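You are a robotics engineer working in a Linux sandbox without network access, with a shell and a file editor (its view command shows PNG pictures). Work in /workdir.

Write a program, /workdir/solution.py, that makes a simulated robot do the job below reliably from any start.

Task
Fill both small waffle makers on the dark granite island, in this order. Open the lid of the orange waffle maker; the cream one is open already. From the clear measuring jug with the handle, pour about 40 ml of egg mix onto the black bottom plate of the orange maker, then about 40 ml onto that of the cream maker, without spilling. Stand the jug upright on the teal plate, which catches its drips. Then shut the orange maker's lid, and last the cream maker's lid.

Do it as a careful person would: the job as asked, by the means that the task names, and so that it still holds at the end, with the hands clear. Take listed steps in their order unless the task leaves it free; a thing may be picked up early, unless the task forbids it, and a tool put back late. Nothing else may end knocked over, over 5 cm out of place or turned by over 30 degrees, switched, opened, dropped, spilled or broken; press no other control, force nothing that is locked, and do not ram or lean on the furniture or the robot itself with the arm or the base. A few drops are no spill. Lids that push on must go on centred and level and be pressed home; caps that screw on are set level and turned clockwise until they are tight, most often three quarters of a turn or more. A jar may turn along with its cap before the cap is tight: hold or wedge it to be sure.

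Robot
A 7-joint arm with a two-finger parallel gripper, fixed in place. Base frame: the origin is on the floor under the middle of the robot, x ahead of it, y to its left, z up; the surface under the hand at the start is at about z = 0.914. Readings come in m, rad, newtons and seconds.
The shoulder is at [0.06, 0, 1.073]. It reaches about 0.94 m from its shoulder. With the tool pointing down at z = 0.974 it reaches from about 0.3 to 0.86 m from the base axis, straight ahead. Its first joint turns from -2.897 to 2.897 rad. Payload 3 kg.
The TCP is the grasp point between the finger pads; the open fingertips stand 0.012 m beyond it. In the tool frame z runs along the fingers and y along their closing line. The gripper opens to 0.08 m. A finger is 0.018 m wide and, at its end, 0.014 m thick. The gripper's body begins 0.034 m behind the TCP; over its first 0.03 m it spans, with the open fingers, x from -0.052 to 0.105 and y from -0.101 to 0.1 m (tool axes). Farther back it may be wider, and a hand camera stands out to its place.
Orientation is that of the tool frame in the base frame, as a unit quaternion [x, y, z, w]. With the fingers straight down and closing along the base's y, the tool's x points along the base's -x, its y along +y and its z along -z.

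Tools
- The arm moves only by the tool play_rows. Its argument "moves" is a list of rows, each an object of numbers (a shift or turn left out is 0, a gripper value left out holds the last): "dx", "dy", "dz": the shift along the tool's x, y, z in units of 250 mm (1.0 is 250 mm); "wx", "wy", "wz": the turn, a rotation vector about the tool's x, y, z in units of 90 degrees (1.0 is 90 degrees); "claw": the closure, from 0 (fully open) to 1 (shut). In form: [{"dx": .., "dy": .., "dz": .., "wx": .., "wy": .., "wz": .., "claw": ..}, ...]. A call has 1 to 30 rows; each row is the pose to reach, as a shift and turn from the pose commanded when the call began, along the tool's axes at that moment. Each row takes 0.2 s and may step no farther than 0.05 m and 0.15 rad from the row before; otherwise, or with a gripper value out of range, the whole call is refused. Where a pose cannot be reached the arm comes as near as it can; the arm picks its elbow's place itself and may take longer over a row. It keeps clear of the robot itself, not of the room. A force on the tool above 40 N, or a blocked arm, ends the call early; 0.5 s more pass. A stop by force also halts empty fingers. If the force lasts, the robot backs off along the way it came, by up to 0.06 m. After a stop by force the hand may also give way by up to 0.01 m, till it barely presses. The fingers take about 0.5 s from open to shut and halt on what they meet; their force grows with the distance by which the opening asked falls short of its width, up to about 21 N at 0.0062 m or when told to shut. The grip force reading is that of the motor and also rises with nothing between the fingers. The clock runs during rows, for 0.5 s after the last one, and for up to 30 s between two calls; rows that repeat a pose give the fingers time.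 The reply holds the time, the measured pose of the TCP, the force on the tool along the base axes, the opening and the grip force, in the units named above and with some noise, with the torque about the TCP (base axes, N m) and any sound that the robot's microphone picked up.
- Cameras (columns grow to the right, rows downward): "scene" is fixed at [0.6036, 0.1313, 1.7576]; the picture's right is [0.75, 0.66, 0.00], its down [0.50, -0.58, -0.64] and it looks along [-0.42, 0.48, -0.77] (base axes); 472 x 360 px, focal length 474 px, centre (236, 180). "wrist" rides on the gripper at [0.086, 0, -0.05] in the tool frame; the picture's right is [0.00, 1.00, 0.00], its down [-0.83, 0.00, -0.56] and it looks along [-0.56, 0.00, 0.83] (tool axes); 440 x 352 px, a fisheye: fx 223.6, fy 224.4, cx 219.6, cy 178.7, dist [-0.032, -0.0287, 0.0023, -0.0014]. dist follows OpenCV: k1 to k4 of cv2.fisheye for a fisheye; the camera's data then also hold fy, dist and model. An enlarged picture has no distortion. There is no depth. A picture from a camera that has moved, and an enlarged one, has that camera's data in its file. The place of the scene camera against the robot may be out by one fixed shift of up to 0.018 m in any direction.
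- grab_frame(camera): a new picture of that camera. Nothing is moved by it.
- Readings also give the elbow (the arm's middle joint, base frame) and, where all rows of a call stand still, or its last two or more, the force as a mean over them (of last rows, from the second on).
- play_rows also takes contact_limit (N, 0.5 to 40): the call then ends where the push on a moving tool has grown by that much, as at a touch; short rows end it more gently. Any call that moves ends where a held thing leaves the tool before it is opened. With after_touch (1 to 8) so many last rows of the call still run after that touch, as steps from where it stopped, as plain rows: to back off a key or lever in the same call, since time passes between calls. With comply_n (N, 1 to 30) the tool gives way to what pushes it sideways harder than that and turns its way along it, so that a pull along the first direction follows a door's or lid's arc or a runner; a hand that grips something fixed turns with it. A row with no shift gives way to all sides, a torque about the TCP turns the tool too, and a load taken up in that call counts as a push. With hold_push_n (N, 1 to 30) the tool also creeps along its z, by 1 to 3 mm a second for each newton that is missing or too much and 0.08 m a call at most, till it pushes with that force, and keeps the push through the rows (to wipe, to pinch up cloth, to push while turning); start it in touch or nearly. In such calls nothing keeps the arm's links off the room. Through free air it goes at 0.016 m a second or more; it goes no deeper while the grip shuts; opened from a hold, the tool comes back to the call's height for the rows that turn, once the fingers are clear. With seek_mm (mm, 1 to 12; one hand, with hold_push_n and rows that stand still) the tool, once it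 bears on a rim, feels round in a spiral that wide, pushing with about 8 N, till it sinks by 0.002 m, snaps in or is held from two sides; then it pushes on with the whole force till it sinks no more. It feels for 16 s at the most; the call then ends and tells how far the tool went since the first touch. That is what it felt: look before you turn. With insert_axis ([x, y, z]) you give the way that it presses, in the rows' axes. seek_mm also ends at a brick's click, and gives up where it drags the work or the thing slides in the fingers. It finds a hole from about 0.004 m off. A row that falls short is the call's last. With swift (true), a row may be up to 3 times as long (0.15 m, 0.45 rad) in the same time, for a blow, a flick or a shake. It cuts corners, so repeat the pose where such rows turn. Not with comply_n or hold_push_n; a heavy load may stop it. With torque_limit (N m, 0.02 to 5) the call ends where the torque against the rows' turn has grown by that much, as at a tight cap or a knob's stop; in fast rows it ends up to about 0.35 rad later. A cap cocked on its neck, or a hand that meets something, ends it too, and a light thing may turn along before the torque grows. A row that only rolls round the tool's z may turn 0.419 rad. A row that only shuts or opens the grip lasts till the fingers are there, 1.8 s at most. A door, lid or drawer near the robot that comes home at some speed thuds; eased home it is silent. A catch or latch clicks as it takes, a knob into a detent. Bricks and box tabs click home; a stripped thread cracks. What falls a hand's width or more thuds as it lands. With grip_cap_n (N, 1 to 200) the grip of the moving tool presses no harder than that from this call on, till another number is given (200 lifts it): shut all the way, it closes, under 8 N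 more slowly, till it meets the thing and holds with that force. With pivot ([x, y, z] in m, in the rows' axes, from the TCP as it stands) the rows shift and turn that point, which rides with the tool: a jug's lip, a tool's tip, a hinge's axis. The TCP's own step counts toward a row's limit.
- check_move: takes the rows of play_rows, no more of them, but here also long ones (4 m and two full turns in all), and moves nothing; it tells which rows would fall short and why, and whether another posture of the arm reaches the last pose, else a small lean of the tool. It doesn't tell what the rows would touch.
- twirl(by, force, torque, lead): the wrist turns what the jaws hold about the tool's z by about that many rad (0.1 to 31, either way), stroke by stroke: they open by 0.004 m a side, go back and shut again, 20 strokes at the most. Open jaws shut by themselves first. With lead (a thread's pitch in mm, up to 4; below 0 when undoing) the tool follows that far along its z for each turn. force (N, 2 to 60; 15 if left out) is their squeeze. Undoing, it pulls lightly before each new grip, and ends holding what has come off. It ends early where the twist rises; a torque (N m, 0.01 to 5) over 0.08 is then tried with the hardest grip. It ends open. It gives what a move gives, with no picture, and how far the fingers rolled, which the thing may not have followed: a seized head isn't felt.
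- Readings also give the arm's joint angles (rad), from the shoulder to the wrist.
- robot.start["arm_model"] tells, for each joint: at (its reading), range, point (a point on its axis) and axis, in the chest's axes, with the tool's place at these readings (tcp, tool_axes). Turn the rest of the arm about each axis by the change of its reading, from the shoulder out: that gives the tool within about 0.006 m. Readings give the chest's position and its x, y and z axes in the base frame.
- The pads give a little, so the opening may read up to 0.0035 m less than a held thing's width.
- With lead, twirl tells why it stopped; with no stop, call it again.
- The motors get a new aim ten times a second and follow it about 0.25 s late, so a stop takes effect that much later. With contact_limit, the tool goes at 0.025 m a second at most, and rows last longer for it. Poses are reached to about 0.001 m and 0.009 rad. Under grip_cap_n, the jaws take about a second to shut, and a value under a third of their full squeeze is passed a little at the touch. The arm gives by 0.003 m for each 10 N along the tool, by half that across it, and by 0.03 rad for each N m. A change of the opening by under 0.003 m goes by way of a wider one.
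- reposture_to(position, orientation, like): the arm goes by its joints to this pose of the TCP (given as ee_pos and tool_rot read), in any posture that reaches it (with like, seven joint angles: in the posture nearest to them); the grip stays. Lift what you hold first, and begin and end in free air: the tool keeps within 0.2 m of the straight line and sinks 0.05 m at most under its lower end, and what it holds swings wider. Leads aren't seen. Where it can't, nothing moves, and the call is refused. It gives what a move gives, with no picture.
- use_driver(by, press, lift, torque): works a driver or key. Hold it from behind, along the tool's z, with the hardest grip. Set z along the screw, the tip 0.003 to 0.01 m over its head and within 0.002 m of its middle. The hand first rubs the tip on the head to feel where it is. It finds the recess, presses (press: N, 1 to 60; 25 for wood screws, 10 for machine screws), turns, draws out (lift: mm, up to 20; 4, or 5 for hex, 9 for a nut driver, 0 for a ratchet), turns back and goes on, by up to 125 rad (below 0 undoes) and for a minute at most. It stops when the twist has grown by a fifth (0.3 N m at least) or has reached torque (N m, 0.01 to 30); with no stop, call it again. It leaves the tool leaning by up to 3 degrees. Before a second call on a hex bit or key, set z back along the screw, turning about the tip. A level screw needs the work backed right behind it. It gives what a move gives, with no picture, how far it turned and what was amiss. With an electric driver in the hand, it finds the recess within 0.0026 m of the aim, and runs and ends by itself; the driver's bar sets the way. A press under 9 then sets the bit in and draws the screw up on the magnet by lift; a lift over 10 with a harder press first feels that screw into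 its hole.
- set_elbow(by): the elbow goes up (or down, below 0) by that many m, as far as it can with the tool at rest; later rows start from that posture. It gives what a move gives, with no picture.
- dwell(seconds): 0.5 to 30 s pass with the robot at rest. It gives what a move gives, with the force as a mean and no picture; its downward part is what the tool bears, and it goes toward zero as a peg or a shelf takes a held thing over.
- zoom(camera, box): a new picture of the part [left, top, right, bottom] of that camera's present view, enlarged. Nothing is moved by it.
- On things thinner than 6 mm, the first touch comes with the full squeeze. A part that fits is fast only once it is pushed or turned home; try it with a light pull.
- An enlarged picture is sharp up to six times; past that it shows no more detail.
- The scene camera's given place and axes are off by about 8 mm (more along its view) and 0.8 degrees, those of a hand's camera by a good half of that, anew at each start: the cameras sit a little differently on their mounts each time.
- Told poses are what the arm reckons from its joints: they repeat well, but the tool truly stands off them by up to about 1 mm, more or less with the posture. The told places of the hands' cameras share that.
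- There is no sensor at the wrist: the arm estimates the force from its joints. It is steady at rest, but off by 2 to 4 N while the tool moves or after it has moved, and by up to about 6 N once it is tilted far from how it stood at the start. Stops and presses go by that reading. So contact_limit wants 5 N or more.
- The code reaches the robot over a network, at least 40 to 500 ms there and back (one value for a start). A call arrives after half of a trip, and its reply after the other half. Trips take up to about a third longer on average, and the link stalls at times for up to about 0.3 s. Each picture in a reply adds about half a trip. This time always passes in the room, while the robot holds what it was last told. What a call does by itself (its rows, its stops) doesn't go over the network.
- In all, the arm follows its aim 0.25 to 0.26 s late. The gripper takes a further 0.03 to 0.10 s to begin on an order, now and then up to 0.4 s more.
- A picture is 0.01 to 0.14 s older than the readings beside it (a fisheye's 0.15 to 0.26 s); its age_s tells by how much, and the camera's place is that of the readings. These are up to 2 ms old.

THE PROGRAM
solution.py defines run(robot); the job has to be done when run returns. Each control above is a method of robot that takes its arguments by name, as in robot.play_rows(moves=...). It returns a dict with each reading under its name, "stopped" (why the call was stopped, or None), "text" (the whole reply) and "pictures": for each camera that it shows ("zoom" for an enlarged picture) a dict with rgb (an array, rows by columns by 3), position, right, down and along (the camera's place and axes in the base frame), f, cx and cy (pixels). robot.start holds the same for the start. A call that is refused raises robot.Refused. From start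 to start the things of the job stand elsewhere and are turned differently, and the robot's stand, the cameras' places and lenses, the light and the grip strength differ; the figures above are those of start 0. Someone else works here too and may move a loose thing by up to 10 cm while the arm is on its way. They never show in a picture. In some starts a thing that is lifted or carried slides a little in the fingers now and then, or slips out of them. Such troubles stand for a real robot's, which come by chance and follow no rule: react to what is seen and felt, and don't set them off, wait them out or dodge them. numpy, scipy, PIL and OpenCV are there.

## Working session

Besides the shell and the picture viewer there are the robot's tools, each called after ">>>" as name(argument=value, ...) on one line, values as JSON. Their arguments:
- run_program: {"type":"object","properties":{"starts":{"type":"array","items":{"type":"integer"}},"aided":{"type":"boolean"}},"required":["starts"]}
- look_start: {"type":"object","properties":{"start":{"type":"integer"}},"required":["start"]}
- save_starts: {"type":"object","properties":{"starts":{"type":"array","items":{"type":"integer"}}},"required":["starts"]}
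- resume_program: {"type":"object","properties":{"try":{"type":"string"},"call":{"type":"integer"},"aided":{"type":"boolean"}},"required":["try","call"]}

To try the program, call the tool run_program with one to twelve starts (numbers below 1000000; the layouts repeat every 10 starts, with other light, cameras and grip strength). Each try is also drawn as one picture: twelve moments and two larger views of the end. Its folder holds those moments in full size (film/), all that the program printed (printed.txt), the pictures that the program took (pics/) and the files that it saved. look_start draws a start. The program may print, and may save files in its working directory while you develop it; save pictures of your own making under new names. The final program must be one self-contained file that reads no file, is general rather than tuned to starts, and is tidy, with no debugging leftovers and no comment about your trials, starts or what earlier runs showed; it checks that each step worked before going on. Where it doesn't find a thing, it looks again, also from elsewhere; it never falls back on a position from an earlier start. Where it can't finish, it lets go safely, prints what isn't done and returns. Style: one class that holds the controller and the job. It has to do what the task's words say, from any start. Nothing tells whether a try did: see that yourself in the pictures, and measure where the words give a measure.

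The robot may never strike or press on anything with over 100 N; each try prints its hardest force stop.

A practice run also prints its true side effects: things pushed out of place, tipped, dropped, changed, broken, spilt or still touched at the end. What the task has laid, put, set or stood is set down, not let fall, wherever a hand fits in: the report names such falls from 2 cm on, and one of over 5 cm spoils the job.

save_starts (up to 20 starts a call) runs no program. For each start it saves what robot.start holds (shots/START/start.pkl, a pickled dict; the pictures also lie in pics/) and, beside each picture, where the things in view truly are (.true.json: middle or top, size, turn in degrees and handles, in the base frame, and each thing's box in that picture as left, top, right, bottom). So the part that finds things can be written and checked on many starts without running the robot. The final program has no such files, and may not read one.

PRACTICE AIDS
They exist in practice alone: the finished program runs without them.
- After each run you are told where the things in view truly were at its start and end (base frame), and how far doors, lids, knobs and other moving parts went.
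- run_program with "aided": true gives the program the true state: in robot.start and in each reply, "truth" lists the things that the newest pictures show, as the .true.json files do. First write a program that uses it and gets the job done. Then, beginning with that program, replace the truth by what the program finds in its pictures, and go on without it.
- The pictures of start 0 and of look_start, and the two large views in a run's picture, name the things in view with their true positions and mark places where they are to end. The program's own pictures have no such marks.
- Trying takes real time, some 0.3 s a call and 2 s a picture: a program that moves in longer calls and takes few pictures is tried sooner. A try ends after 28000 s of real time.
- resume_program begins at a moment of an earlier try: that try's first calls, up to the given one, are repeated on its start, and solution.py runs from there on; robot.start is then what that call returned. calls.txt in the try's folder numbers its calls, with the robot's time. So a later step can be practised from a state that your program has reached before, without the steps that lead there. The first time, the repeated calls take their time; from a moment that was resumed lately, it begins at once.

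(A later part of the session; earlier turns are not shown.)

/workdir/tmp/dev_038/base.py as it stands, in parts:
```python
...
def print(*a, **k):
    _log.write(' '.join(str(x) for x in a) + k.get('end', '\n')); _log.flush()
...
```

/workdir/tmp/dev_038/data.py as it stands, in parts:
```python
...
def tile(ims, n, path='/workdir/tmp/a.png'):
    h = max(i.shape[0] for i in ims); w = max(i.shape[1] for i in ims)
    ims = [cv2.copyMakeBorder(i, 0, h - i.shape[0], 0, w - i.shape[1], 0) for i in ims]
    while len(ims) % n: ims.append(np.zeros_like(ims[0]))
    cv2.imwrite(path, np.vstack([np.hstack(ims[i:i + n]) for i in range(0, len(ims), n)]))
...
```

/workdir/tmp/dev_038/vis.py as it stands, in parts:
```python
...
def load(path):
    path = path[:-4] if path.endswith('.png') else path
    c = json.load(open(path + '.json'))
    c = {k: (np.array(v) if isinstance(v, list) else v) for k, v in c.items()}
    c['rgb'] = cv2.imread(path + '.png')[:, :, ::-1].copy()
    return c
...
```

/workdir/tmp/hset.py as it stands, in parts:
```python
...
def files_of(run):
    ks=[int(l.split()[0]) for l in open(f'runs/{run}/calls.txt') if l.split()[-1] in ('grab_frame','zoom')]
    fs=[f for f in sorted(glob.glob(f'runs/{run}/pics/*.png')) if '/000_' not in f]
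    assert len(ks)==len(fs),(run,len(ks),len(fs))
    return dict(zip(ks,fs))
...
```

>>> run_program(starts=[110,111,112,113,114,115,116,117,118,119,124,125], aided=false)

```text
start 110: the program ran to its end; ended at 379 s after 256 calls; force stops 0; side effects: none; picture: runs/038_start110/film.png
truly, at the start (base frame, m): orange waffle maker lid middle [0.474, 0.513, 0.981], turned to -0.0 degrees (shut 0.0, open 102.0); measuring jug middle [0.09, 0.441, 0.986], turned 162.0 degrees; orange waffle maker middle [0.481, 0.522, 0.942], turned -126.0 degrees; cream waffle maker middle [0.37, 0.595, 0.943], turned -120.0 degrees; side plate middle [0.22, 0.795, 0.924], turned -180.0 degrees; cream waffle maker lid middle [0.417, 0.676, 1.035], turned to 102.0 degrees (shut 0.0, open 102.0)
truly, at the end (base frame, m): orange waffle maker lid middle [0.474, 0.512, 0.981], turned to -0.0 degrees (shut 0.0, open 102.0); measuring jug middle [0.217, 0.778, 0.993], turned -102.0 degrees; orange waffle maker middle [0.481, 0.522, 0.942], turned -126.0 degrees; cream waffle maker middle [0.37, 0.594, 0.942], turned -120.0 degrees; side plate middle [0.22, 0.795, 0.924], turned -180.0 degrees; cream waffle maker lid middle [0.364, 0.584, 0.981], turned to -0.0 degrees (shut 0.0, open 102.0); green pinch bowl middle [0.25, 0.525, 0.935], turned -180.0 degrees; white pinch bowl middle [0.247, 0.628, 0.935], turned 180.0 degrees
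truly, parts that move: orange waffle maker lid turns from 0 (shut) to 102 (open) degrees: -0 at the start, -0 to 102 on the way, -0 at the end; cream waffle maker lid turns from 0 (shut) to 102 (open) degrees: 102 at the start, -0 to 102 on the way, -0 at the end; pulse key slides from 0 (shut) to 2 (open) mm: -0 at the start, -0 to -0 on the way, -0 at the end; blend key slides from 0 (shut) to 2 (open) mm: -0 at the start, -0 to -0 on the way, -0 at the end; power key slides from 0 (shut) to 2 (open) mm: -0 at the start, -0 to -0 on the way, -0 at the end
Trying the jug again: a move was stopped: stopped in row 21: the held thing left the tool; the commanded pose is now the measured one
The orange maker holds about 38 ml.
The cream maker holds about 38 ml.
Both makers are filled and shut, and the jug stands on the teal plate.

start 111: the program ran to its end; ended at 347 s after 243 calls; force stops 0; side effects: none; picture: runs/038_start111/film.png
truly, at the start (base frame, m): orange waffle maker lid middle [0.698, 0.027, 0.981], turned to -0.0 degrees (shut 0.0, open 102.0); measuring jug middle [0.393, 0.244, 0.986], turned 135.0 degrees; orange waffle maker middle [0.71, 0.029, 0.942], turned -171.0 degrees; cream waffle maker middle [0.683, 0.159, 0.943], turned -165.0 degrees; side plate middle [0.769, 0.436, 0.924], turned 50.0 degrees; cream waffle maker lid middle [0.773, 0.183, 1.035], turned to 102.0 degrees (shut 0.0, open 102.0); green pinch bowl middle [0.548, 0.195, 0.935], turned 135.0 degrees; white pinch bowl middle [0.619, 0.269, 0.935], turned 135.0 degrees
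truly, at the end (base frame, m): orange waffle maker lid middle [0.698, 0.03, 0.981], turned to -0.0 degrees (shut 0.0, open 102.0); measuring jug middle [0.751, 0.424, 0.993], turned -149.0 degrees; orange waffle maker middle [0.71, 0.031, 0.942], turned -172.0 degrees; cream waffle maker middle [0.681, 0.159, 0.942], turned -164.0 degrees; side plate middle [0.769, 0.436, 0.924], turned 50.0 degrees; cream waffle maker lid middle [0.67, 0.156, 0.981], turned to -0.0 degrees (shut 0.0, open 102.0); green pinch bowl middle [0.548, 0.195, 0.935], turned 135.0 degrees; white pinch bowl middle [0.619, 0.269, 0.935], turned 135.0 degrees
truly, parts that move: orange waffle maker lid turns from 0 (shut) to 102 (open) degrees: -0 at the start, -0 to 102 on the way, -0 at the end; cream waffle maker lid turns from 0 (shut) to 102 (open) degrees: 102 at the start, -0 to 102 on the way, -0 at the end; pulse key slides from 0 (shut) to 2 (open) mm: -0 at the start, -0 to -0 on the way, -0 at the end; blend key slides from 0 (shut) to 2 (open) mm: -0 at the start, -0 to -0 on the way, -0 at the end; power key slides from 0 (shut) to 2 (open) mm: -0 at the start, -0 to -0 on the way, -0 at the end
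The orange maker holds about 39 ml.
The cream maker holds about 37 ml.
Both makers are filled and shut, and the jug stands on the teal plate.

start 112: the program ran to its end; ended at 369 s after 240 calls; force stops 0; side effects: none; picture: runs/038_start112/film.png
truly, at the start (base frame, m): orange waffle maker lid middle [0.424, 0.463, 0.981], turned to -0.0 degrees (shut 0.0, open 102.0); measuring jug middle [0.055, 0.4, 0.986], turned 180.0 degrees; orange waffle maker middle [0.431, 0.472, 0.942], turned -126.0 degrees; cream waffle maker middle [0.32, 0.545, 0.943], turned -120.0 degrees; side plate middle [0.195, 0.84, 0.924], turned 96.0 degrees; cream waffle maker lid middle [0.367, 0.626, 1.035], turned to 102.0 degrees (shut 0.0, open 102.0); blender cup middle [-0.172, 0.492, 1.195], turned -176.0 degrees; pulse key middle [-0.129, 0.382, 1.016], slid to -0.0 (shut 0.0, open 0.002); green pinch bowl middle [0.2, 0.475, 0.935], turned -180.0 degrees; blend key middle [-0.165, 0.38, 1.016], slid to -0.0 (shut 0.0, open 0.002); white pinch bowl middle [0.197, 0.578, 0.935], turned 180.0 degrees; square white bowl middle [0.03, 0.585, 0.945], turned -172.0 degrees; power key middle [-0.201, 0.377, 1.016], slid to -0.0 (shut 0.0, open 0.002); blender base middle [-0.175, 0.471, 1.02], turned -176.0 degrees
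truly, at the end (base frame, m): orange waffle maker lid middle [0.424, 0.463, 0.981], turned to -0.0 degrees (shut 0.0, open 102.0); measuring jug middle [0.191, 0.82, 0.993], turned -99.0 degrees; orange waffle maker middle [0.432, 0.473, 0.942], turned -128.0 degrees; cream waffle maker middle [0.32, 0.546, 0.942], turned -118.0 degrees; side plate middle [0.195, 0.84, 0.924], turned 96.0 degrees; cream waffle maker lid middle [0.314, 0.536, 0.981], turned to -0.0 degrees (shut 0.0, open 102.0); green pinch bowl middle [0.2, 0.475, 0.935], turned -180.0 degrees; white pinch bowl middle [0.197, 0.578, 0.935], turned 180.0 degrees
truly, parts that move: orange waffle maker lid turns from 0 (shut) to 102 (open) degrees: -0 at the start, -0 to 102 on the way, -0 at the end; cream waffle maker lid turns from 0 (shut) to 102 (open) degrees: 102 at the start, -0 to 102 on the way, -0 at the end; pulse key slides from 0 (shut) to 2 (open) mm: -0 at the start, -0 to -0 on the way, -0 at the end; blend key slides from 0 (shut) to 2 (open) mm: -0 at the start, -0 to -0 on the way, -0 at the end; power key slides from 0 (shut) to 2 (open) mm: -0 at the start, -0 to -0 on the way, -0 at the end
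The orange maker holds about 37 ml.
The cream maker holds about 36 ml.
Both makers are filled and shut, and the jug stands on the teal plate.

start 113: the program ran to its end; ended at 369 s after 243 calls; force stops 0; side effects: none; picture: runs/038_start113/film.png
truly, at the start (base frame, m): orange waffle maker lid middle [0.425, 0.513, 0.981], turned to -0.0 degrees (shut 0.0, open 102.0); measuring jug middle [0.056, 0.45, 0.986], turned 180.0 degrees; orange waffle maker middle [0.431, 0.522, 0.942], turned -126.0 degrees; cream waffle maker middle [0.321, 0.595, 0.943], turned -120.0 degrees; side plate middle [0.215, 0.858, 0.924], turned -178.0 degrees; cream waffle maker lid middle [0.367, 0.676, 1.035], turned to 102.0 degrees (shut 0.0, open 102.0); blender cup middle [-0.172, 0.542, 1.195], turned -176.0 degrees; blender lid middle [-0.172, 0.542, 1.107], turned -176.0 degrees; pulse key middle [-0.129, 0.432, 1.016], slid to -0.0 (shut 0.0, open 0.002); green pinch bowl middle [0.2, 0.525, 0.935], turned -180.0 degrees; blend key middle [-0.164, 0.43, 1.016], slid to -0.0 (shut 0.0, open 0.002); square white bowl middle [0.03, 0.635, 0.945], turned -172.0 degrees; white pinch bowl middle [0.197, 0.628, 0.935], turned 180.0 degrees; blender base middle [-0.175, 0.521, 1.02], turned -176.0 degrees
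truly, at the end (base frame, m): orange waffle maker lid middle [0.424, 0.514, 0.981], turned to -0.0 degrees (shut 0.0, open 102.0); measuring jug middle [0.21, 0.832, 0.993], turned -101.0 degrees; orange waffle maker middle [0.431, 0.524, 0.942], turned -124.0 degrees; cream waffle maker middle [0.322, 0.596, 0.942], turned -117.0 degrees; side plate middle [0.215, 0.858, 0.924], turned -178.0 degrees; cream waffle maker lid middle [0.317, 0.585, 0.981], turned to -0.0 degrees (shut 0.0, open 102.0); green pinch bowl middle [0.2, 0.525, 0.935], turned -180.0 degrees; white pinch bowl middle [0.197, 0.628, 0.935], turned 180.0 degrees
truly, parts that move: orange waffle maker lid turns from 0 (shut) to 102 (open) degrees: -0 at the start, -0 to 102 on the way, -0 at the end; cream waffle maker lid turns from 0 (shut) to 102 (open) degrees: 102 at the start, -0 to 102 on the way, -0 at the end; pulse key slides from 0 (shut) to 2 (open) mm: -0 at the start, -0 to -0 on the way, -0 at the end; blend key slides from 0 (shut) to 2 (open) mm: -0 at the start, -0 to -0 on the way, -0 at the end; power key slides from 0 (shut) to 2 (open) mm: -0 at the start, -0 to -0 on the way, -0 at the end
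The orange maker holds about 42 ml.
The cream maker holds about 37 ml.
The jug has slid in the fingers.
Both makers are filled and shut, and the jug stands on the teal plate.

start 114: the program ran to its end; ended at 329 s after 245 calls; force stops 0; side effects: none; picture: runs/038_start114/film.png
truly, at the start (base frame, m): orange waffle maker lid middle [0.474, 0.413, 0.981], turned to -0.0 degrees (shut 0.0, open 102.0); measuring jug middle [0.081, 0.334, 0.986], turned 179.0 degrees; orange waffle maker middle [0.481, 0.422, 0.942], turned -126.0 degrees; cream waffle maker middle [0.37, 0.495, 0.943], turned -120.0 degrees; side plate middle [0.22, 0.695, 0.924], turned 180.0 degrees; cream waffle maker lid middle [0.417, 0.576, 1.035], turned to 102.0 degrees (shut 0.0, open 102.0); green pinch bowl middle [0.25, 0.425, 0.935], turned -180.0 degrees; white pinch bowl middle [0.247, 0.528, 0.935], turned 180.0 degrees
truly, at the end (base frame, m): orange waffle maker lid middle [0.473, 0.413, 0.981], turned to -0.0 degrees (shut 0.0, open 102.0); measuring jug middle [0.218, 0.679, 0.993], turned -103.0 degrees; orange waffle maker middle [0.48, 0.423, 0.942], turned -126.0 degrees; cream waffle maker middle [0.371, 0.495, 0.942], turned -120.0 degrees; side plate middle [0.22, 0.695, 0.924], turned 180.0 degrees; cream waffle maker lid middle [0.365, 0.484, 0.981], turned to -0.0 degrees (shut 0.0, open 102.0); green pinch bowl middle [0.25, 0.425, 0.935], turned -180.0 degrees; white pinch bowl middle [0.247, 0.528, 0.935], turned 180.0 degrees
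truly, parts that move: orange waffle maker lid turns from 0 (shut) to 102 (open) degrees: -0 at the start, -0 to 102 on the way, -0 at the end; cream waffle maker lid turns from 0 (shut) to 102 (open) degrees: 102 at the start, -0 to 102 on the way, -0 at the end; pulse key slides from 0 (shut) to 2 (open) mm: -0 at the start, -0 to -0 on the way, -0 at the end; blend key slides from 0 (shut) to 2 (open) mm: -0 at the start, -0 to -0 on the way, -0 at the end; power key slides from 0 (shut) to 2 (open) mm: -0 at the start, -0 to -0 on the way, -0 at the end
The orange maker holds about 42 ml.
The jug has slid in the fingers.
The cream maker holds about 39 ml.
Both makers are filled and shut, and the jug stands on the teal plate.

start 115: the program ran to its end; ended at 324 s after 264 calls; force stops 0; side effects: none; picture: runs/038_start115/film.png
truly, at the start (base frame, m): orange waffle maker lid middle [0.474, 0.413, 0.981], turned to -0.0 degrees (shut 0.0, open 102.0); measuring jug middle [0.09, 0.327, 0.986], turned 165.0 degrees; orange waffle maker middle [0.481, 0.422, 0.942], turned -126.0 degrees; cream waffle maker middle [0.37, 0.495, 0.943], turned -120.0 degrees; side plate middle [0.22, 0.695, 0.924], turned -180.0 degrees; cream waffle maker lid middle [0.417, 0.576, 1.035], turned to 102.0 degrees (shut 0.0, open 102.0); blender cup middle [-0.122, 0.442, 1.195], turned -176.0 degrees; blender lid middle [-0.122, 0.442, 1.107], turned -176.0 degrees; green pinch bowl middle [0.25, 0.425, 0.935], turned -180.0 degrees; pulse key middle [-0.079, 0.332, 1.016], slid to -0.0 (shut 0.0, open 0.002); white pinch bowl middle [0.247, 0.528, 0.935], turned 180.0 degrees; square white bowl middle [0.08, 0.535, 0.945], turned -172.0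 degrees
truly, at the end (base frame, m): orange waffle maker lid middle [0.473, 0.412, 0.981], turned to -0.0 degrees (shut 0.0, open 102.0); measuring jug middle [0.219, 0.678, 0.993], turned -103.0 degrees; orange waffle maker middle [0.48, 0.422, 0.942], turned -126.0 degrees; cream waffle maker middle [0.369, 0.493, 0.942], turned -120.0 degrees; side plate middle [0.22, 0.695, 0.924], turned 180.0 degrees; cream waffle maker lid middle [0.363, 0.483, 0.981], turned to -0.0 degrees (shut 0.0, open 102.0); green pinch bowl middle [0.25, 0.425, 0.935], turned -180.0 degrees; white pinch bowl middle [0.247, 0.528, 0.935], turned 180.0 degrees
truly, parts that move: orange waffle maker lid turns from 0 (shut) to 102 (open) degrees: -0 at the start, -0 to 102 on the way, -0 at the end; cream waffle maker lid turns from 0 (shut) to 102 (open) degrees: 102 at the start, -0 to 102 on the way, -0 at the end; pulse key slides from 0 (shut) to 2 (open) mm: -0 at the start, -0 to -0 on the way, -0 at the end; blend key slides from 0 (shut) to 2 (open) mm: -0 at the start, -0 to -0 on the way, -0 at the end; power key slides from 0 (shut) to 2 (open) mm: -0 at the start, -0 to -0 on the way, -0 at the end
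Trying the jug again: a move was stopped: stopped in row 12: the held thing left the tool; the commanded pose is now the measured one
The orange maker holds about 43 ml.
The cream maker holds about 46 ml.
Both makers are filled and shut, and the jug stands on the teal plate.

start 116: the program ran to its end; ended at 301 s after 254 calls; force stops 0; side effects: none; picture: runs/038_start116/film.png
truly, at the start (base frame, m): orange waffle maker lid middle [0.424, 0.513, 0.981], turned to -0.0 degrees (shut 0.0, open 102.0); measuring jug middle [0.03, 0.434, 0.986], turned -98.0 degrees; orange waffle maker middle [0.431, 0.522, 0.942], turned -126.0 degrees; cream waffle maker middle [0.32, 0.595, 0.943], turned -120.0 degrees; side plate middle [0.17, 0.795, 0.924], turned -180.0 degrees; cream waffle maker lid middle [0.367, 0.676, 1.035], turned to 102.0 degrees (shut 0.0, open 102.0); pulse key middle [-0.129, 0.432, 1.016], slid to -0.0 (shut 0.0, open 0.002); green pinch bowl middle [0.2, 0.525, 0.935], turned -180.0 degrees; blend key middle [-0.165, 0.43, 1.016], slid to -0.0 (shut 0.0, open 0.002); square white bowl middle [0.03, 0.635, 0.945], turned -172.0 degrees; white pinch bowl middle [0.197, 0.628, 0.935], turned 180.0 degrees; blender base middle [-0.175, 0.521, 1.02], turned -176.0 degrees
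truly, at the end (base frame, m): orange waffle maker lid middle [0.424, 0.514, 0.981], turned to -0.0 degrees (shut 0.0, open 102.0); measuring jug middle [0.169, 0.769, 0.993], turned -98.0 degrees; orange waffle maker middle [0.431, 0.524, 0.942], turned -129.0 degrees; cream waffle maker middle [0.32, 0.595, 0.942], turned -119.0 degrees; side plate middle [0.17, 0.795, 0.924], turned 180.0 degrees; cream waffle maker lid middle [0.314, 0.585, 0.981], turned to -0.0 degrees (shut 0.0, open 102.0); green pinch bowl middle [0.2, 0.525, 0.935], turned -180.0 degrees; white pinch bowl middle [0.197, 0.628, 0.935], turned 180.0 degrees
truly, parts that move: orange waffle maker lid turns from 0 (shut) to 102 (open) degrees: -0 at the start, -0 to 102 on the way, -0 at the end; cream waffle maker lid turns from 0 (shut) to 102 (open) degrees: 102 at the start, -0 to 102 on the way, -0 at the end; pulse key slides from 0 (shut) to 2 (open) mm: -0 at the start, -0 to -0 on the way, -0 at the end; blend key slides from 0 (shut) to 2 (open) mm: -0 at the start, -0 to -0 on the way, -0 at the end; power key slides from 0 (shut) to 2 (open) mm: -0 at the start, -0 to -0 on the way, -0 at the end
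The orange maker holds about 46 ml.
The cream maker holds about 39 ml.
Both makers are filled and shut, and the jug stands on the teal plate.

start 117: the program ran to its end; ended at 344 s after 234 calls; force stops 0; side effects: none; picture: runs/038_start117/film.png
truly, at the start (base frame, m): orange waffle maker lid middle [0.627, 0.027, 0.981], turned to -0.0 degrees (shut 0.0, open 102.0); measuring jug middle [0.322, 0.244, 0.986], turned 135.0 degrees; orange waffle maker middle [0.639, 0.029, 0.942], turned -171.0 degrees; cream waffle maker middle [0.612, 0.159, 0.943], turned -165.0 degrees; side plate middle [0.724, 0.46, 0.924], turned 132.0 degrees; cream waffle maker lid middle [0.702, 0.183, 1.035], turned to 102.0 degrees (shut 0.0, open 102.0); blender cup middle [0.226, 0.47, 1.195], turned 139.0 degrees; blender lid middle [0.226, 0.47, 1.107], turned 139.0 degrees; pulse key middle [0.179, 0.361, 1.016], slid to -0.0 (shut 0.0, open 0.002); blend key middle [0.152, 0.385, 1.016], slid to -0.0 (shut 0.0, open 0.002); power key middle [0.125, 0.409, 1.016], slid to -0.0 (shut 0.0, open 0.002); blender base middle [0.209, 0.456, 1.02], turned 139.0 degrees; square white bowl middle [0.435, 0.392, 0.945], turned 143.0 degrees
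truly, at the end (base frame, m): orange waffle maker lid middle [0.631, 0.027, 0.981], turned to -0.0 degrees (shut 0.0, open 102.0); measuring jug middle [0.708, 0.449, 0.993], turned -146.0 degrees; orange waffle maker middle [0.642, 0.029, 0.942], turned -168.0 degrees; cream waffle maker middle [0.611, 0.158, 0.942], turned -165.0 degrees; side plate middle [0.724, 0.46, 0.924], turned 132.0 degrees; cream waffle maker lid middle [0.599, 0.155, 0.981], turned to -0.0 degrees (shut 0.0, open 102.0); green pinch bowl middle [0.477, 0.195, 0.935], turned 135.0 degrees; white pinch bowl middle [0.548, 0.269, 0.935], turned 135.0 degrees
truly, parts that move: orange waffle maker lid turns from 0 (shut) to 102 (open) degrees: -0 at the start, -0 to 102 on the way, -0 at the end; cream waffle maker lid turns from 0 (shut) to 102 (open) degrees: 102 at the start, -0 to 102 on the way, -0 at the end; pulse key slides from 0 (shut) to 2 (open) mm: -0 at the start, -0 to -0 on the way, -0 at the end; blend key slides from 0 (shut) to 2 (open) mm: -0 at the start, -0 to -0 on the way, -0 at the end; power key slides from 0 (shut) to 2 (open) mm: -0 at the start, -0 to -0 on the way, -0 at the end
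The orange maker holds about 38 ml.
The cream maker holds about 43 ml.
Both makers are filled and shut, and the jug stands on the teal plate.

start 118: the program ran to its end; ended at 316 s after 246 calls; force stops 0; side effects: none; picture: runs/038_start118/film.png
truly, at the start (base frame, m): orange waffle maker lid middle [0.424, 0.463, 0.981], turned to -0.0 degrees (shut 0.0, open 102.0); measuring jug middle [0.055, 0.38, 0.986], turned -5.0 degrees; orange waffle maker middle [0.431, 0.472, 0.942], turned -126.0 degrees; cream waffle maker middle [0.32, 0.545, 0.943], turned -120.0 degrees; side plate middle [0.17, 0.745, 0.924], turned -180.0 degrees; cream waffle maker lid middle [0.367, 0.626, 1.035], turned to 102.0 degrees (shut 0.0, open 102.0); green pinch bowl middle [0.2, 0.475, 0.935], turned -180.0 degrees; pulse key middle [-0.129, 0.382, 1.016], slid to -0.0 (shut 0.0, open 0.002); blend key middle [-0.165, 0.38, 1.016], slid to -0.0 (shut 0.0, open 0.002); white pinch bowl middle [0.197, 0.578, 0.935], turned 180.0 degrees
truly, at the end (base frame, m): orange waffle maker lid middle [0.424, 0.461, 0.981], turned to -0.0 degrees (shut 0.0, open 102.0); measuring jug middle [0.167, 0.727, 0.993], turned -99.0 degrees; orange waffle maker middle [0.43, 0.471, 0.942], turned -125.0 degrees; cream waffle maker middle [0.318, 0.544, 0.942], turned -117.0 degrees; side plate middle [0.17, 0.745, 0.924], turned -180.0 degrees; cream waffle maker lid middle [0.313, 0.533, 0.981], turned to -0.0 degrees (shut 0.0, open 102.0); green pinch bowl middle [0.2, 0.475, 0.935], turned -180.0 degrees; white pinch bowl middle [0.197, 0.578, 0.935], turned 180.0 degrees
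truly, parts that move: orange waffle maker lid turns from 0 (shut) to 102 (open) degrees: -0 at the start, -0 to 102 on the way, -0 at the end; cream waffle maker lid turns from 0 (shut) to 102 (open) degrees: 102 at the start, -0 to 102 on the way, -0 at the end; pulse key slides from 0 (shut) to 2 (open) mm: -0 at the start, -0 to -0 on the way, -0 at the end; blend key slides from 0 (shut) to 2 (open) mm: -0 at the start, -0 to -0 on the way, -0 at the end; power key slides from 0 (shut) to 2 (open) mm: -0 at the start, -0 to -0 on the way, -0 at the end
The orange maker holds about 36 ml.
The cream maker holds about 38 ml.
Both makers are filled and shut, and the jug stands on the teal plate.

start 119: the program ran to its end; ended at 358 s after 246 calls; force stops 0; side effects: none; picture: runs/038_start119/film.png
truly, at the start (base frame, m): orange waffle maker lid middle [0.474, 0.413, 0.981], turned to -0.0 degrees (shut 0.0, open 102.0); measuring jug middle [0.097, 0.361, 0.986], turned 0.0 degrees; orange waffle maker middle [0.481, 0.422, 0.942], turned -126.0 degrees; cream waffle maker middle [0.37, 0.495, 0.943], turned -120.0 degrees; side plate middle [0.22, 0.695, 0.924], turned -180.0 degrees; cream waffle maker lid middle [0.417, 0.576, 1.035], turned to 102.0 degrees (shut 0.0, open 102.0); blender cup middle [-0.122, 0.442, 1.195], turned -176.0 degrees; blender lid middle [-0.122, 0.442, 1.107], turned -176.0 degrees; white pinch bowl middle [0.247, 0.528, 0.935], turned 180.0 degrees; green pinch bowl middle [0.25, 0.425, 0.935], turned -180.0 degrees; square white bowl middle [0.08, 0.535, 0.945], turned -172.0 degrees; pulse key middle [-0.079, 0.332, 1.016], slid to -0.0 (shut 0.0, open 0.002)
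truly, at the end (base frame, m): orange waffle maker lid middle [0.473, 0.413, 0.981], turned to -0.0 degrees (shut 0.0, open 102.0); measuring jug middle [0.217, 0.679, 0.993], turned -102.0 degrees; orange waffle maker middle [0.481, 0.423, 0.942], turned -127.0 degrees; cream waffle maker middle [0.37, 0.495, 0.942], turned -120.0 degrees; side plate middle [0.22, 0.695, 0.924], turned -180.0 degrees; cream waffle maker lid middle [0.364, 0.484, 0.981], turned to -0.0 degrees (shut 0.0, open 102.0); green pinch bowl middle [0.25, 0.425, 0.935], turned -180.0 degrees; white pinch bowl middle [0.247, 0.528, 0.935], turned 180.0 degrees
truly, parts that move: orange waffle maker lid turns from 0 (shut) to 102 (open) degrees: -0 at the start, -0 to 102 on the way, -0 at the end; cream waffle maker lid turns from 0 (shut) to 102 (open) degrees: 102 at the start, -0 to 102 on the way, -0 at the end; pulse key slides from 0 (shut) to 2 (open) mm: -0 at the start, -0 to -0 on the way, -0 at the end; blend key slides from 0 (shut) to 2 (open) mm: -0 at the start, -0 to -0 on the way, -0 at the end; power key slides from 0 (shut) to 2 (open) mm: -0 at the start, -0 to -0 on the way, -0 at the end
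The orange maker holds about 44 ml.
The cream maker holds about 40 ml.
Both makers are filled and shut, and the jug stands on the teal plate.

start 124: the program ran to its end; ended at 296 s after 240 calls; force stops 0; side effects: none; picture: runs/038_start124/film.png
truly, at the start (base frame, m): orange waffle maker lid middle [0.474, 0.413, 0.981], turned to -0.0 degrees (shut 0.0, open 102.0); measuring jug middle [0.08, 0.334, 0.986], turned 179.0 degrees; orange waffle maker middle [0.481, 0.422, 0.942], turned -126.0 degrees; cream waffle maker middle [0.37, 0.495, 0.943], turned -120.0 degrees; side plate middle [0.22, 0.695, 0.924], turned -180.0 degrees; cream waffle maker lid middle [0.417, 0.576, 1.035], turned to 102.0 degrees (shut 0.0, open 102.0); blender cup middle [-0.122, 0.442, 1.195], turned -176.0 degrees; green pinch bowl middle [0.25, 0.425, 0.935], turned -180.0 degrees; white pinch bowl middle [0.247, 0.528, 0.935], turned 180.0 degrees; blender lid middle [-0.122, 0.442, 1.107], turned -176.0 degrees; square white bowl middle [0.08, 0.535, 0.945], turned -172.0 degrees; pulse key middle [-0.079, 0.332, 1.016], slid to -0.0 (shut 0.0, open 0.002); blend key middle [-0.115, 0.33, 1.016], slid to -0.0 (shut 0.0, open 0.002)
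truly, at the end (base frame, m): orange waffle maker lid middle [0.475, 0.412, 0.981], turned to -0.0 degrees (shut 0.0, open 102.0); measuring jug middle [0.217, 0.679, 0.993], turned -103.0 degrees; orange waffle maker middle [0.482, 0.422, 0.942], turned -126.0 degrees; cream waffle maker middle [0.369, 0.495, 0.942], turned -120.0 degrees; side plate middle [0.22, 0.695, 0.924], turned -180.0 degrees; cream waffle maker lid middle [0.363, 0.485, 0.981], turned to -0.0 degrees (shut 0.0, open 102.0); green pinch bowl middle [0.25, 0.425, 0.935], turned -180.0 degrees; white pinch bowl middle [0.247, 0.528, 0.935], turned 180.0 degrees
truly, parts that move: orange waffle maker lid turns from 0 (shut) to 102 (open) degrees: -0 at the start, -0 to 102 on the way, -0 at the end; cream waffle maker lid turns from 0 (shut) to 102 (open) degrees: 102 at the start, -0 to 102 on the way, -0 at the end; pulse key slides from 0 (shut) to 2 (open) mm: -0 at the start, -0 to -0 on the way, -0 at the end; blend key slides from 0 (shut) to 2 (open) mm: -0 at the start, -0 to -0 on the way, -0 at the end; power key slides from 0 (shut) to 2 (open) mm: -0 at the start, -0 to -0 on the way, -0 at the end
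The orange maker holds about 44 ml.
The cream maker holds about 39 ml.
Both makers are filled and shut, and the jug stands on the teal plate.

start 125: the program ran to its end; ended at 402 s after 238 calls; force stops 0; side effects: none; picture: runs/038_start125/film.png
truly, at the start (base frame, m): orange waffle maker lid middle [0.474, 0.413, 0.981], turned to -0.0 degrees (shut 0.0, open 102.0); measuring jug middle [0.09, 0.327, 0.986], turned 165.0 degrees; orange waffle maker middle [0.481, 0.422, 0.942], turned -126.0 degrees; cream waffle maker middle [0.37, 0.495, 0.943], turned -120.0 degrees; side plate middle [0.22, 0.695, 0.924], turned -180.0 degrees; cream waffle maker lid middle [0.417, 0.576, 1.035], turned to 102.0 degrees (shut 0.0, open 102.0)
truly, at the end (base frame, m): orange waffle maker lid middle [0.474, 0.413, 0.981], turned to -0.0 degrees (shut 0.0, open 102.0); measuring jug middle [0.216, 0.677, 0.993], turned -103.0 degrees; orange waffle maker middle [0.481, 0.422, 0.942], turned -126.0 degrees; cream waffle maker middle [0.372, 0.492, 0.942], turned -122.0 degrees; side plate middle [0.22, 0.695, 0.924], turned 180.0 degrees; cream waffle maker lid middle [0.365, 0.482, 0.981], turned to -0.0 degrees (shut 0.0, open 102.0); green pinch bowl middle [0.25, 0.425, 0.935], turned -180.0 degrees; white pinch bowl middle [0.247, 0.528, 0.935], turned 180.0 degrees
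truly, parts that move: orange waffle maker lid turns from 0 (shut) to 102 (open) degrees: -0 at the start, -0 to 102 on the way, -0 at the end; cream waffle maker lid turns from 0 (shut) to 102 (open) degrees: 102 at the start, -0 to 102 on the way, -0 at the end; pulse key slides from 0 (shut) to 2 (open) mm: -0 at the start, -0 to -0 on the way, -0 at the end; blend key slides from 0 (shut) to 2 (open) mm: -0 at the start, -0 to -0 on the way, -0 at the end; power key slides from 0 (shut) to 2 (open) mm: -0 at the start, -0 to -0 on the way, -0 at the end
The orange maker holds about 47 ml.
The cream maker holds about 39 ml.
Both makers are filled and shut, and the jug stands on the teal plate.
```

View /workdir/runs/038_start110/film.png

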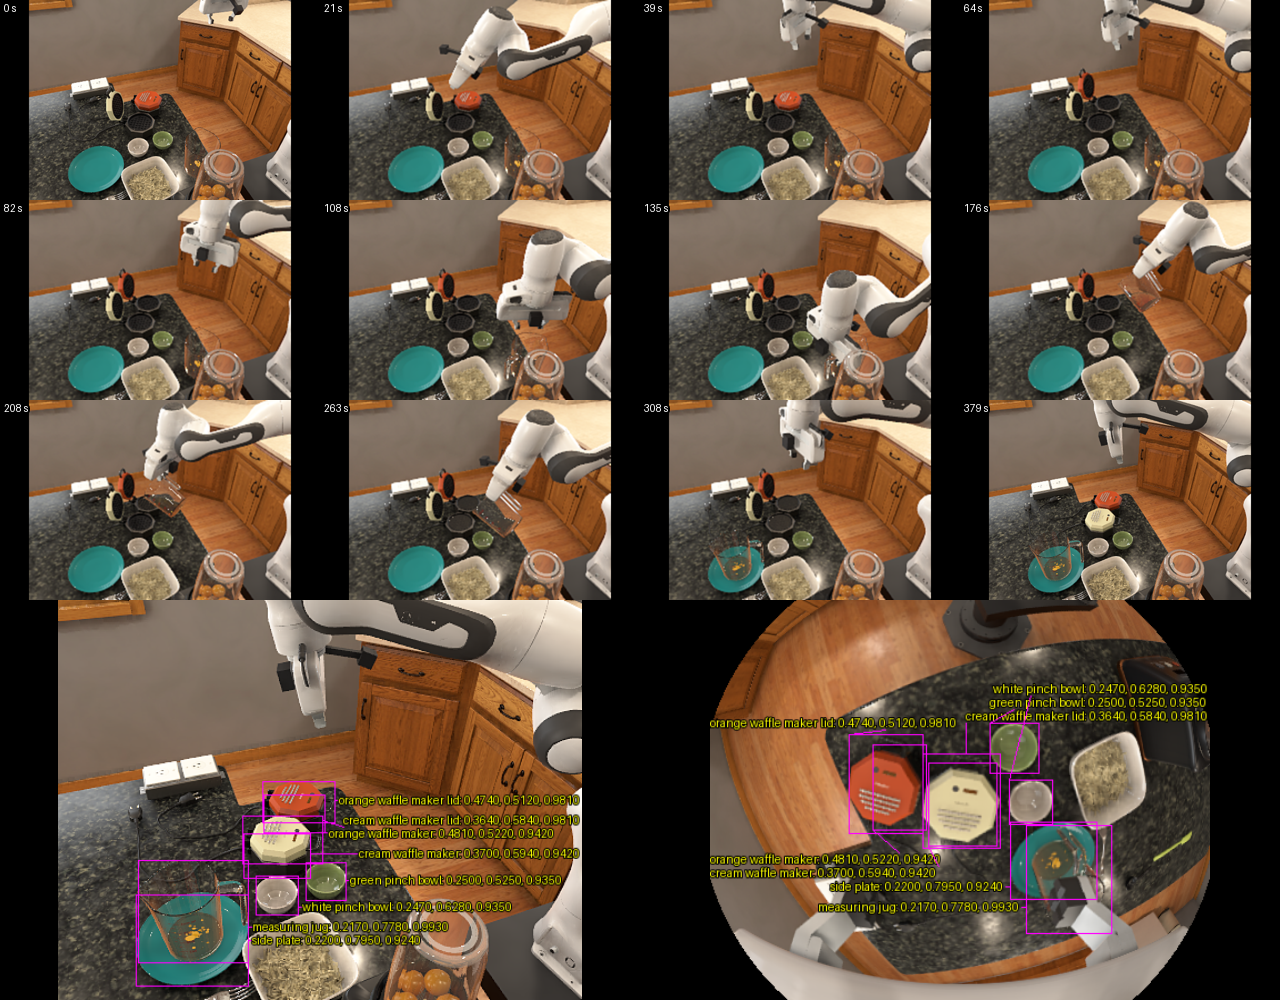

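```bash
cd /workdir; sed -n 58,92p runs/038_start110/calls.txt | tr '\n' ';'; echo; sed -n 58,92p runs/038_start115/calls.txt | tr '\n' ';'; cat > tmp/sl.py <<'EOF'
import sys; sys.path.insert(0,'tmp')
from hset import *
ims=[]
for n in (110,115):
    run=f'038_start{n}'; F=files_of(run)
    ks=[k for k in F if 50<k<95][:7]; print(n,[(k,os.path.basename(F[k])) for k in ks])
    for k in ks[:6]:
        im=load(F[k])['rgb'][:,:,::-1]; ims.append(cv2.resize(im,(290,int(290*im.shape[0]/im.shape[1]))))
tile(ims,6)
EOF
python3 tmp/sl.py
```

```text
58 88.9 s dwell;59 89.2 s zoom;60 94.9 s play_rows;61 97.7 s play_rows;62 99.3 s play_rows;63 100.6 s dwell;64 105.4 s play_rows;65 107.5 s play_rows;66 108.7 s dwell;67 110.2 s play_rows;68 112.3 s play_rows;69 113.3 s set_elbow;70 116.1 s play_rows;71 117.2 s set_elbow;72 118.4 s dwell;73 118.7 s grab_frame;74 119.1 s zoom;75 123.9 s play_rows;76 124.9 s set_elbow;77 127.2 s play_rows;78 128.2 s set_elbow;79 129.5 s dwell;80 129.7 s zoom;81 135.5 s play_rows;82 138.2 s play_rows;83 139.7 s play_rows;84 141.0 s dwell;85 145.7 s play_rows;86 147.1 s dwell;87 147.3 s grab_frame;88 151.6 s play_rows;89 152.6 s set_elbow;90 156.4 s play_rows;91 157.4 s set_elbow;92 158.8 s play_rows;
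58 78.1 s dwell;59 78.1 s zoom;60 83.6 s play_rows;61 86.2 s play_rows;62 87.1 s play_rows;63 88.2 s dwell;64 91.0 s play_rows;65 92.2 s play_rows;66 93.2 s dwell;67 94.4 s play_rows;68 95.2 s play_rows;69 97.7 s play_rows;70 98.5 s set_elbow;71 102.2 s play_rows;72 103.1 s set_elbow;73 104.1 s dwell;74 104.2 s grab_frame;75 104.3 s zoom;76 108.2 s play_rows;77 109.1 s set_elbow;78 111.3 s play_rows;79 112.1 s set_elbow;80 113.2 s dwell;81 113.2 s zoom;82 119.0 s play_rows;83 121.5 s play_rows;84 122.5 s play_rows;85 123.5 s dwell;86 128.3 s play_rows;87 129.3 s dwell;88 129.4 s grab_frame;89 133.2 s play_rows;90 134.1 s set_elbow;91 135.6 s play_rows;92 136.5 s set_elbow;110 [(51, '062_zoom.png'), (53, '064_wrist.png'), (59, '072_zoom.png'), (73, '090_wrist.png'), (74, '091_zoom.png'), (80, '098_zoom.png'), (87, '107_wrist.png')]
115 [(51, '062_zoom.png'), (53, '064_wrist.png'), (59, '071_zoom.png'), (74, '090_wrist.png'), (75, '091_zoom.png'), (81, '098_zoom.png'), (88, '107_wrist.png')]
```

View /workdir/tmp/a.png

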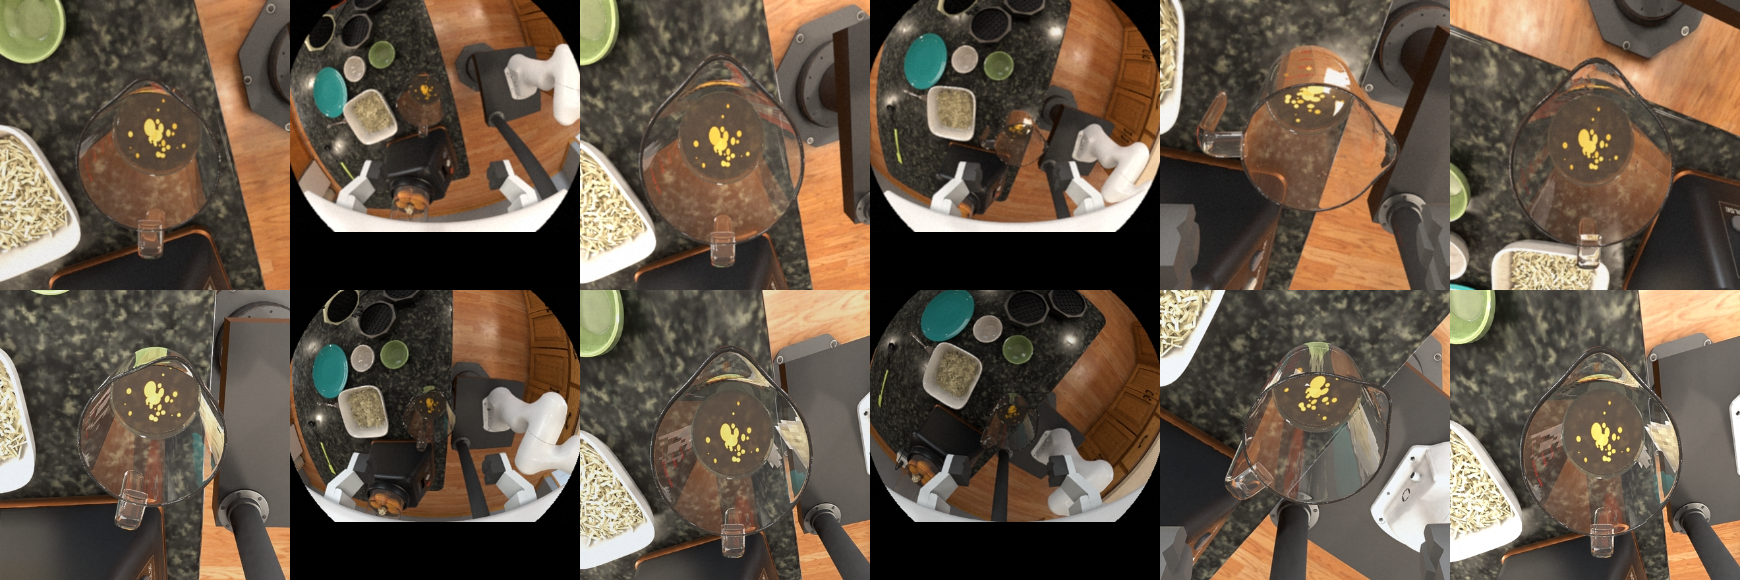

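```bash
cd /workdir; cmp solution.py tmp/solution_038.py && echo same; wc -l solution.py; grep -n -i -E "debug|truth|open\(|imwrite|\.save|start [0-9]|trial" solution.py | head -20
```

```text
same
1233 solution.py
```

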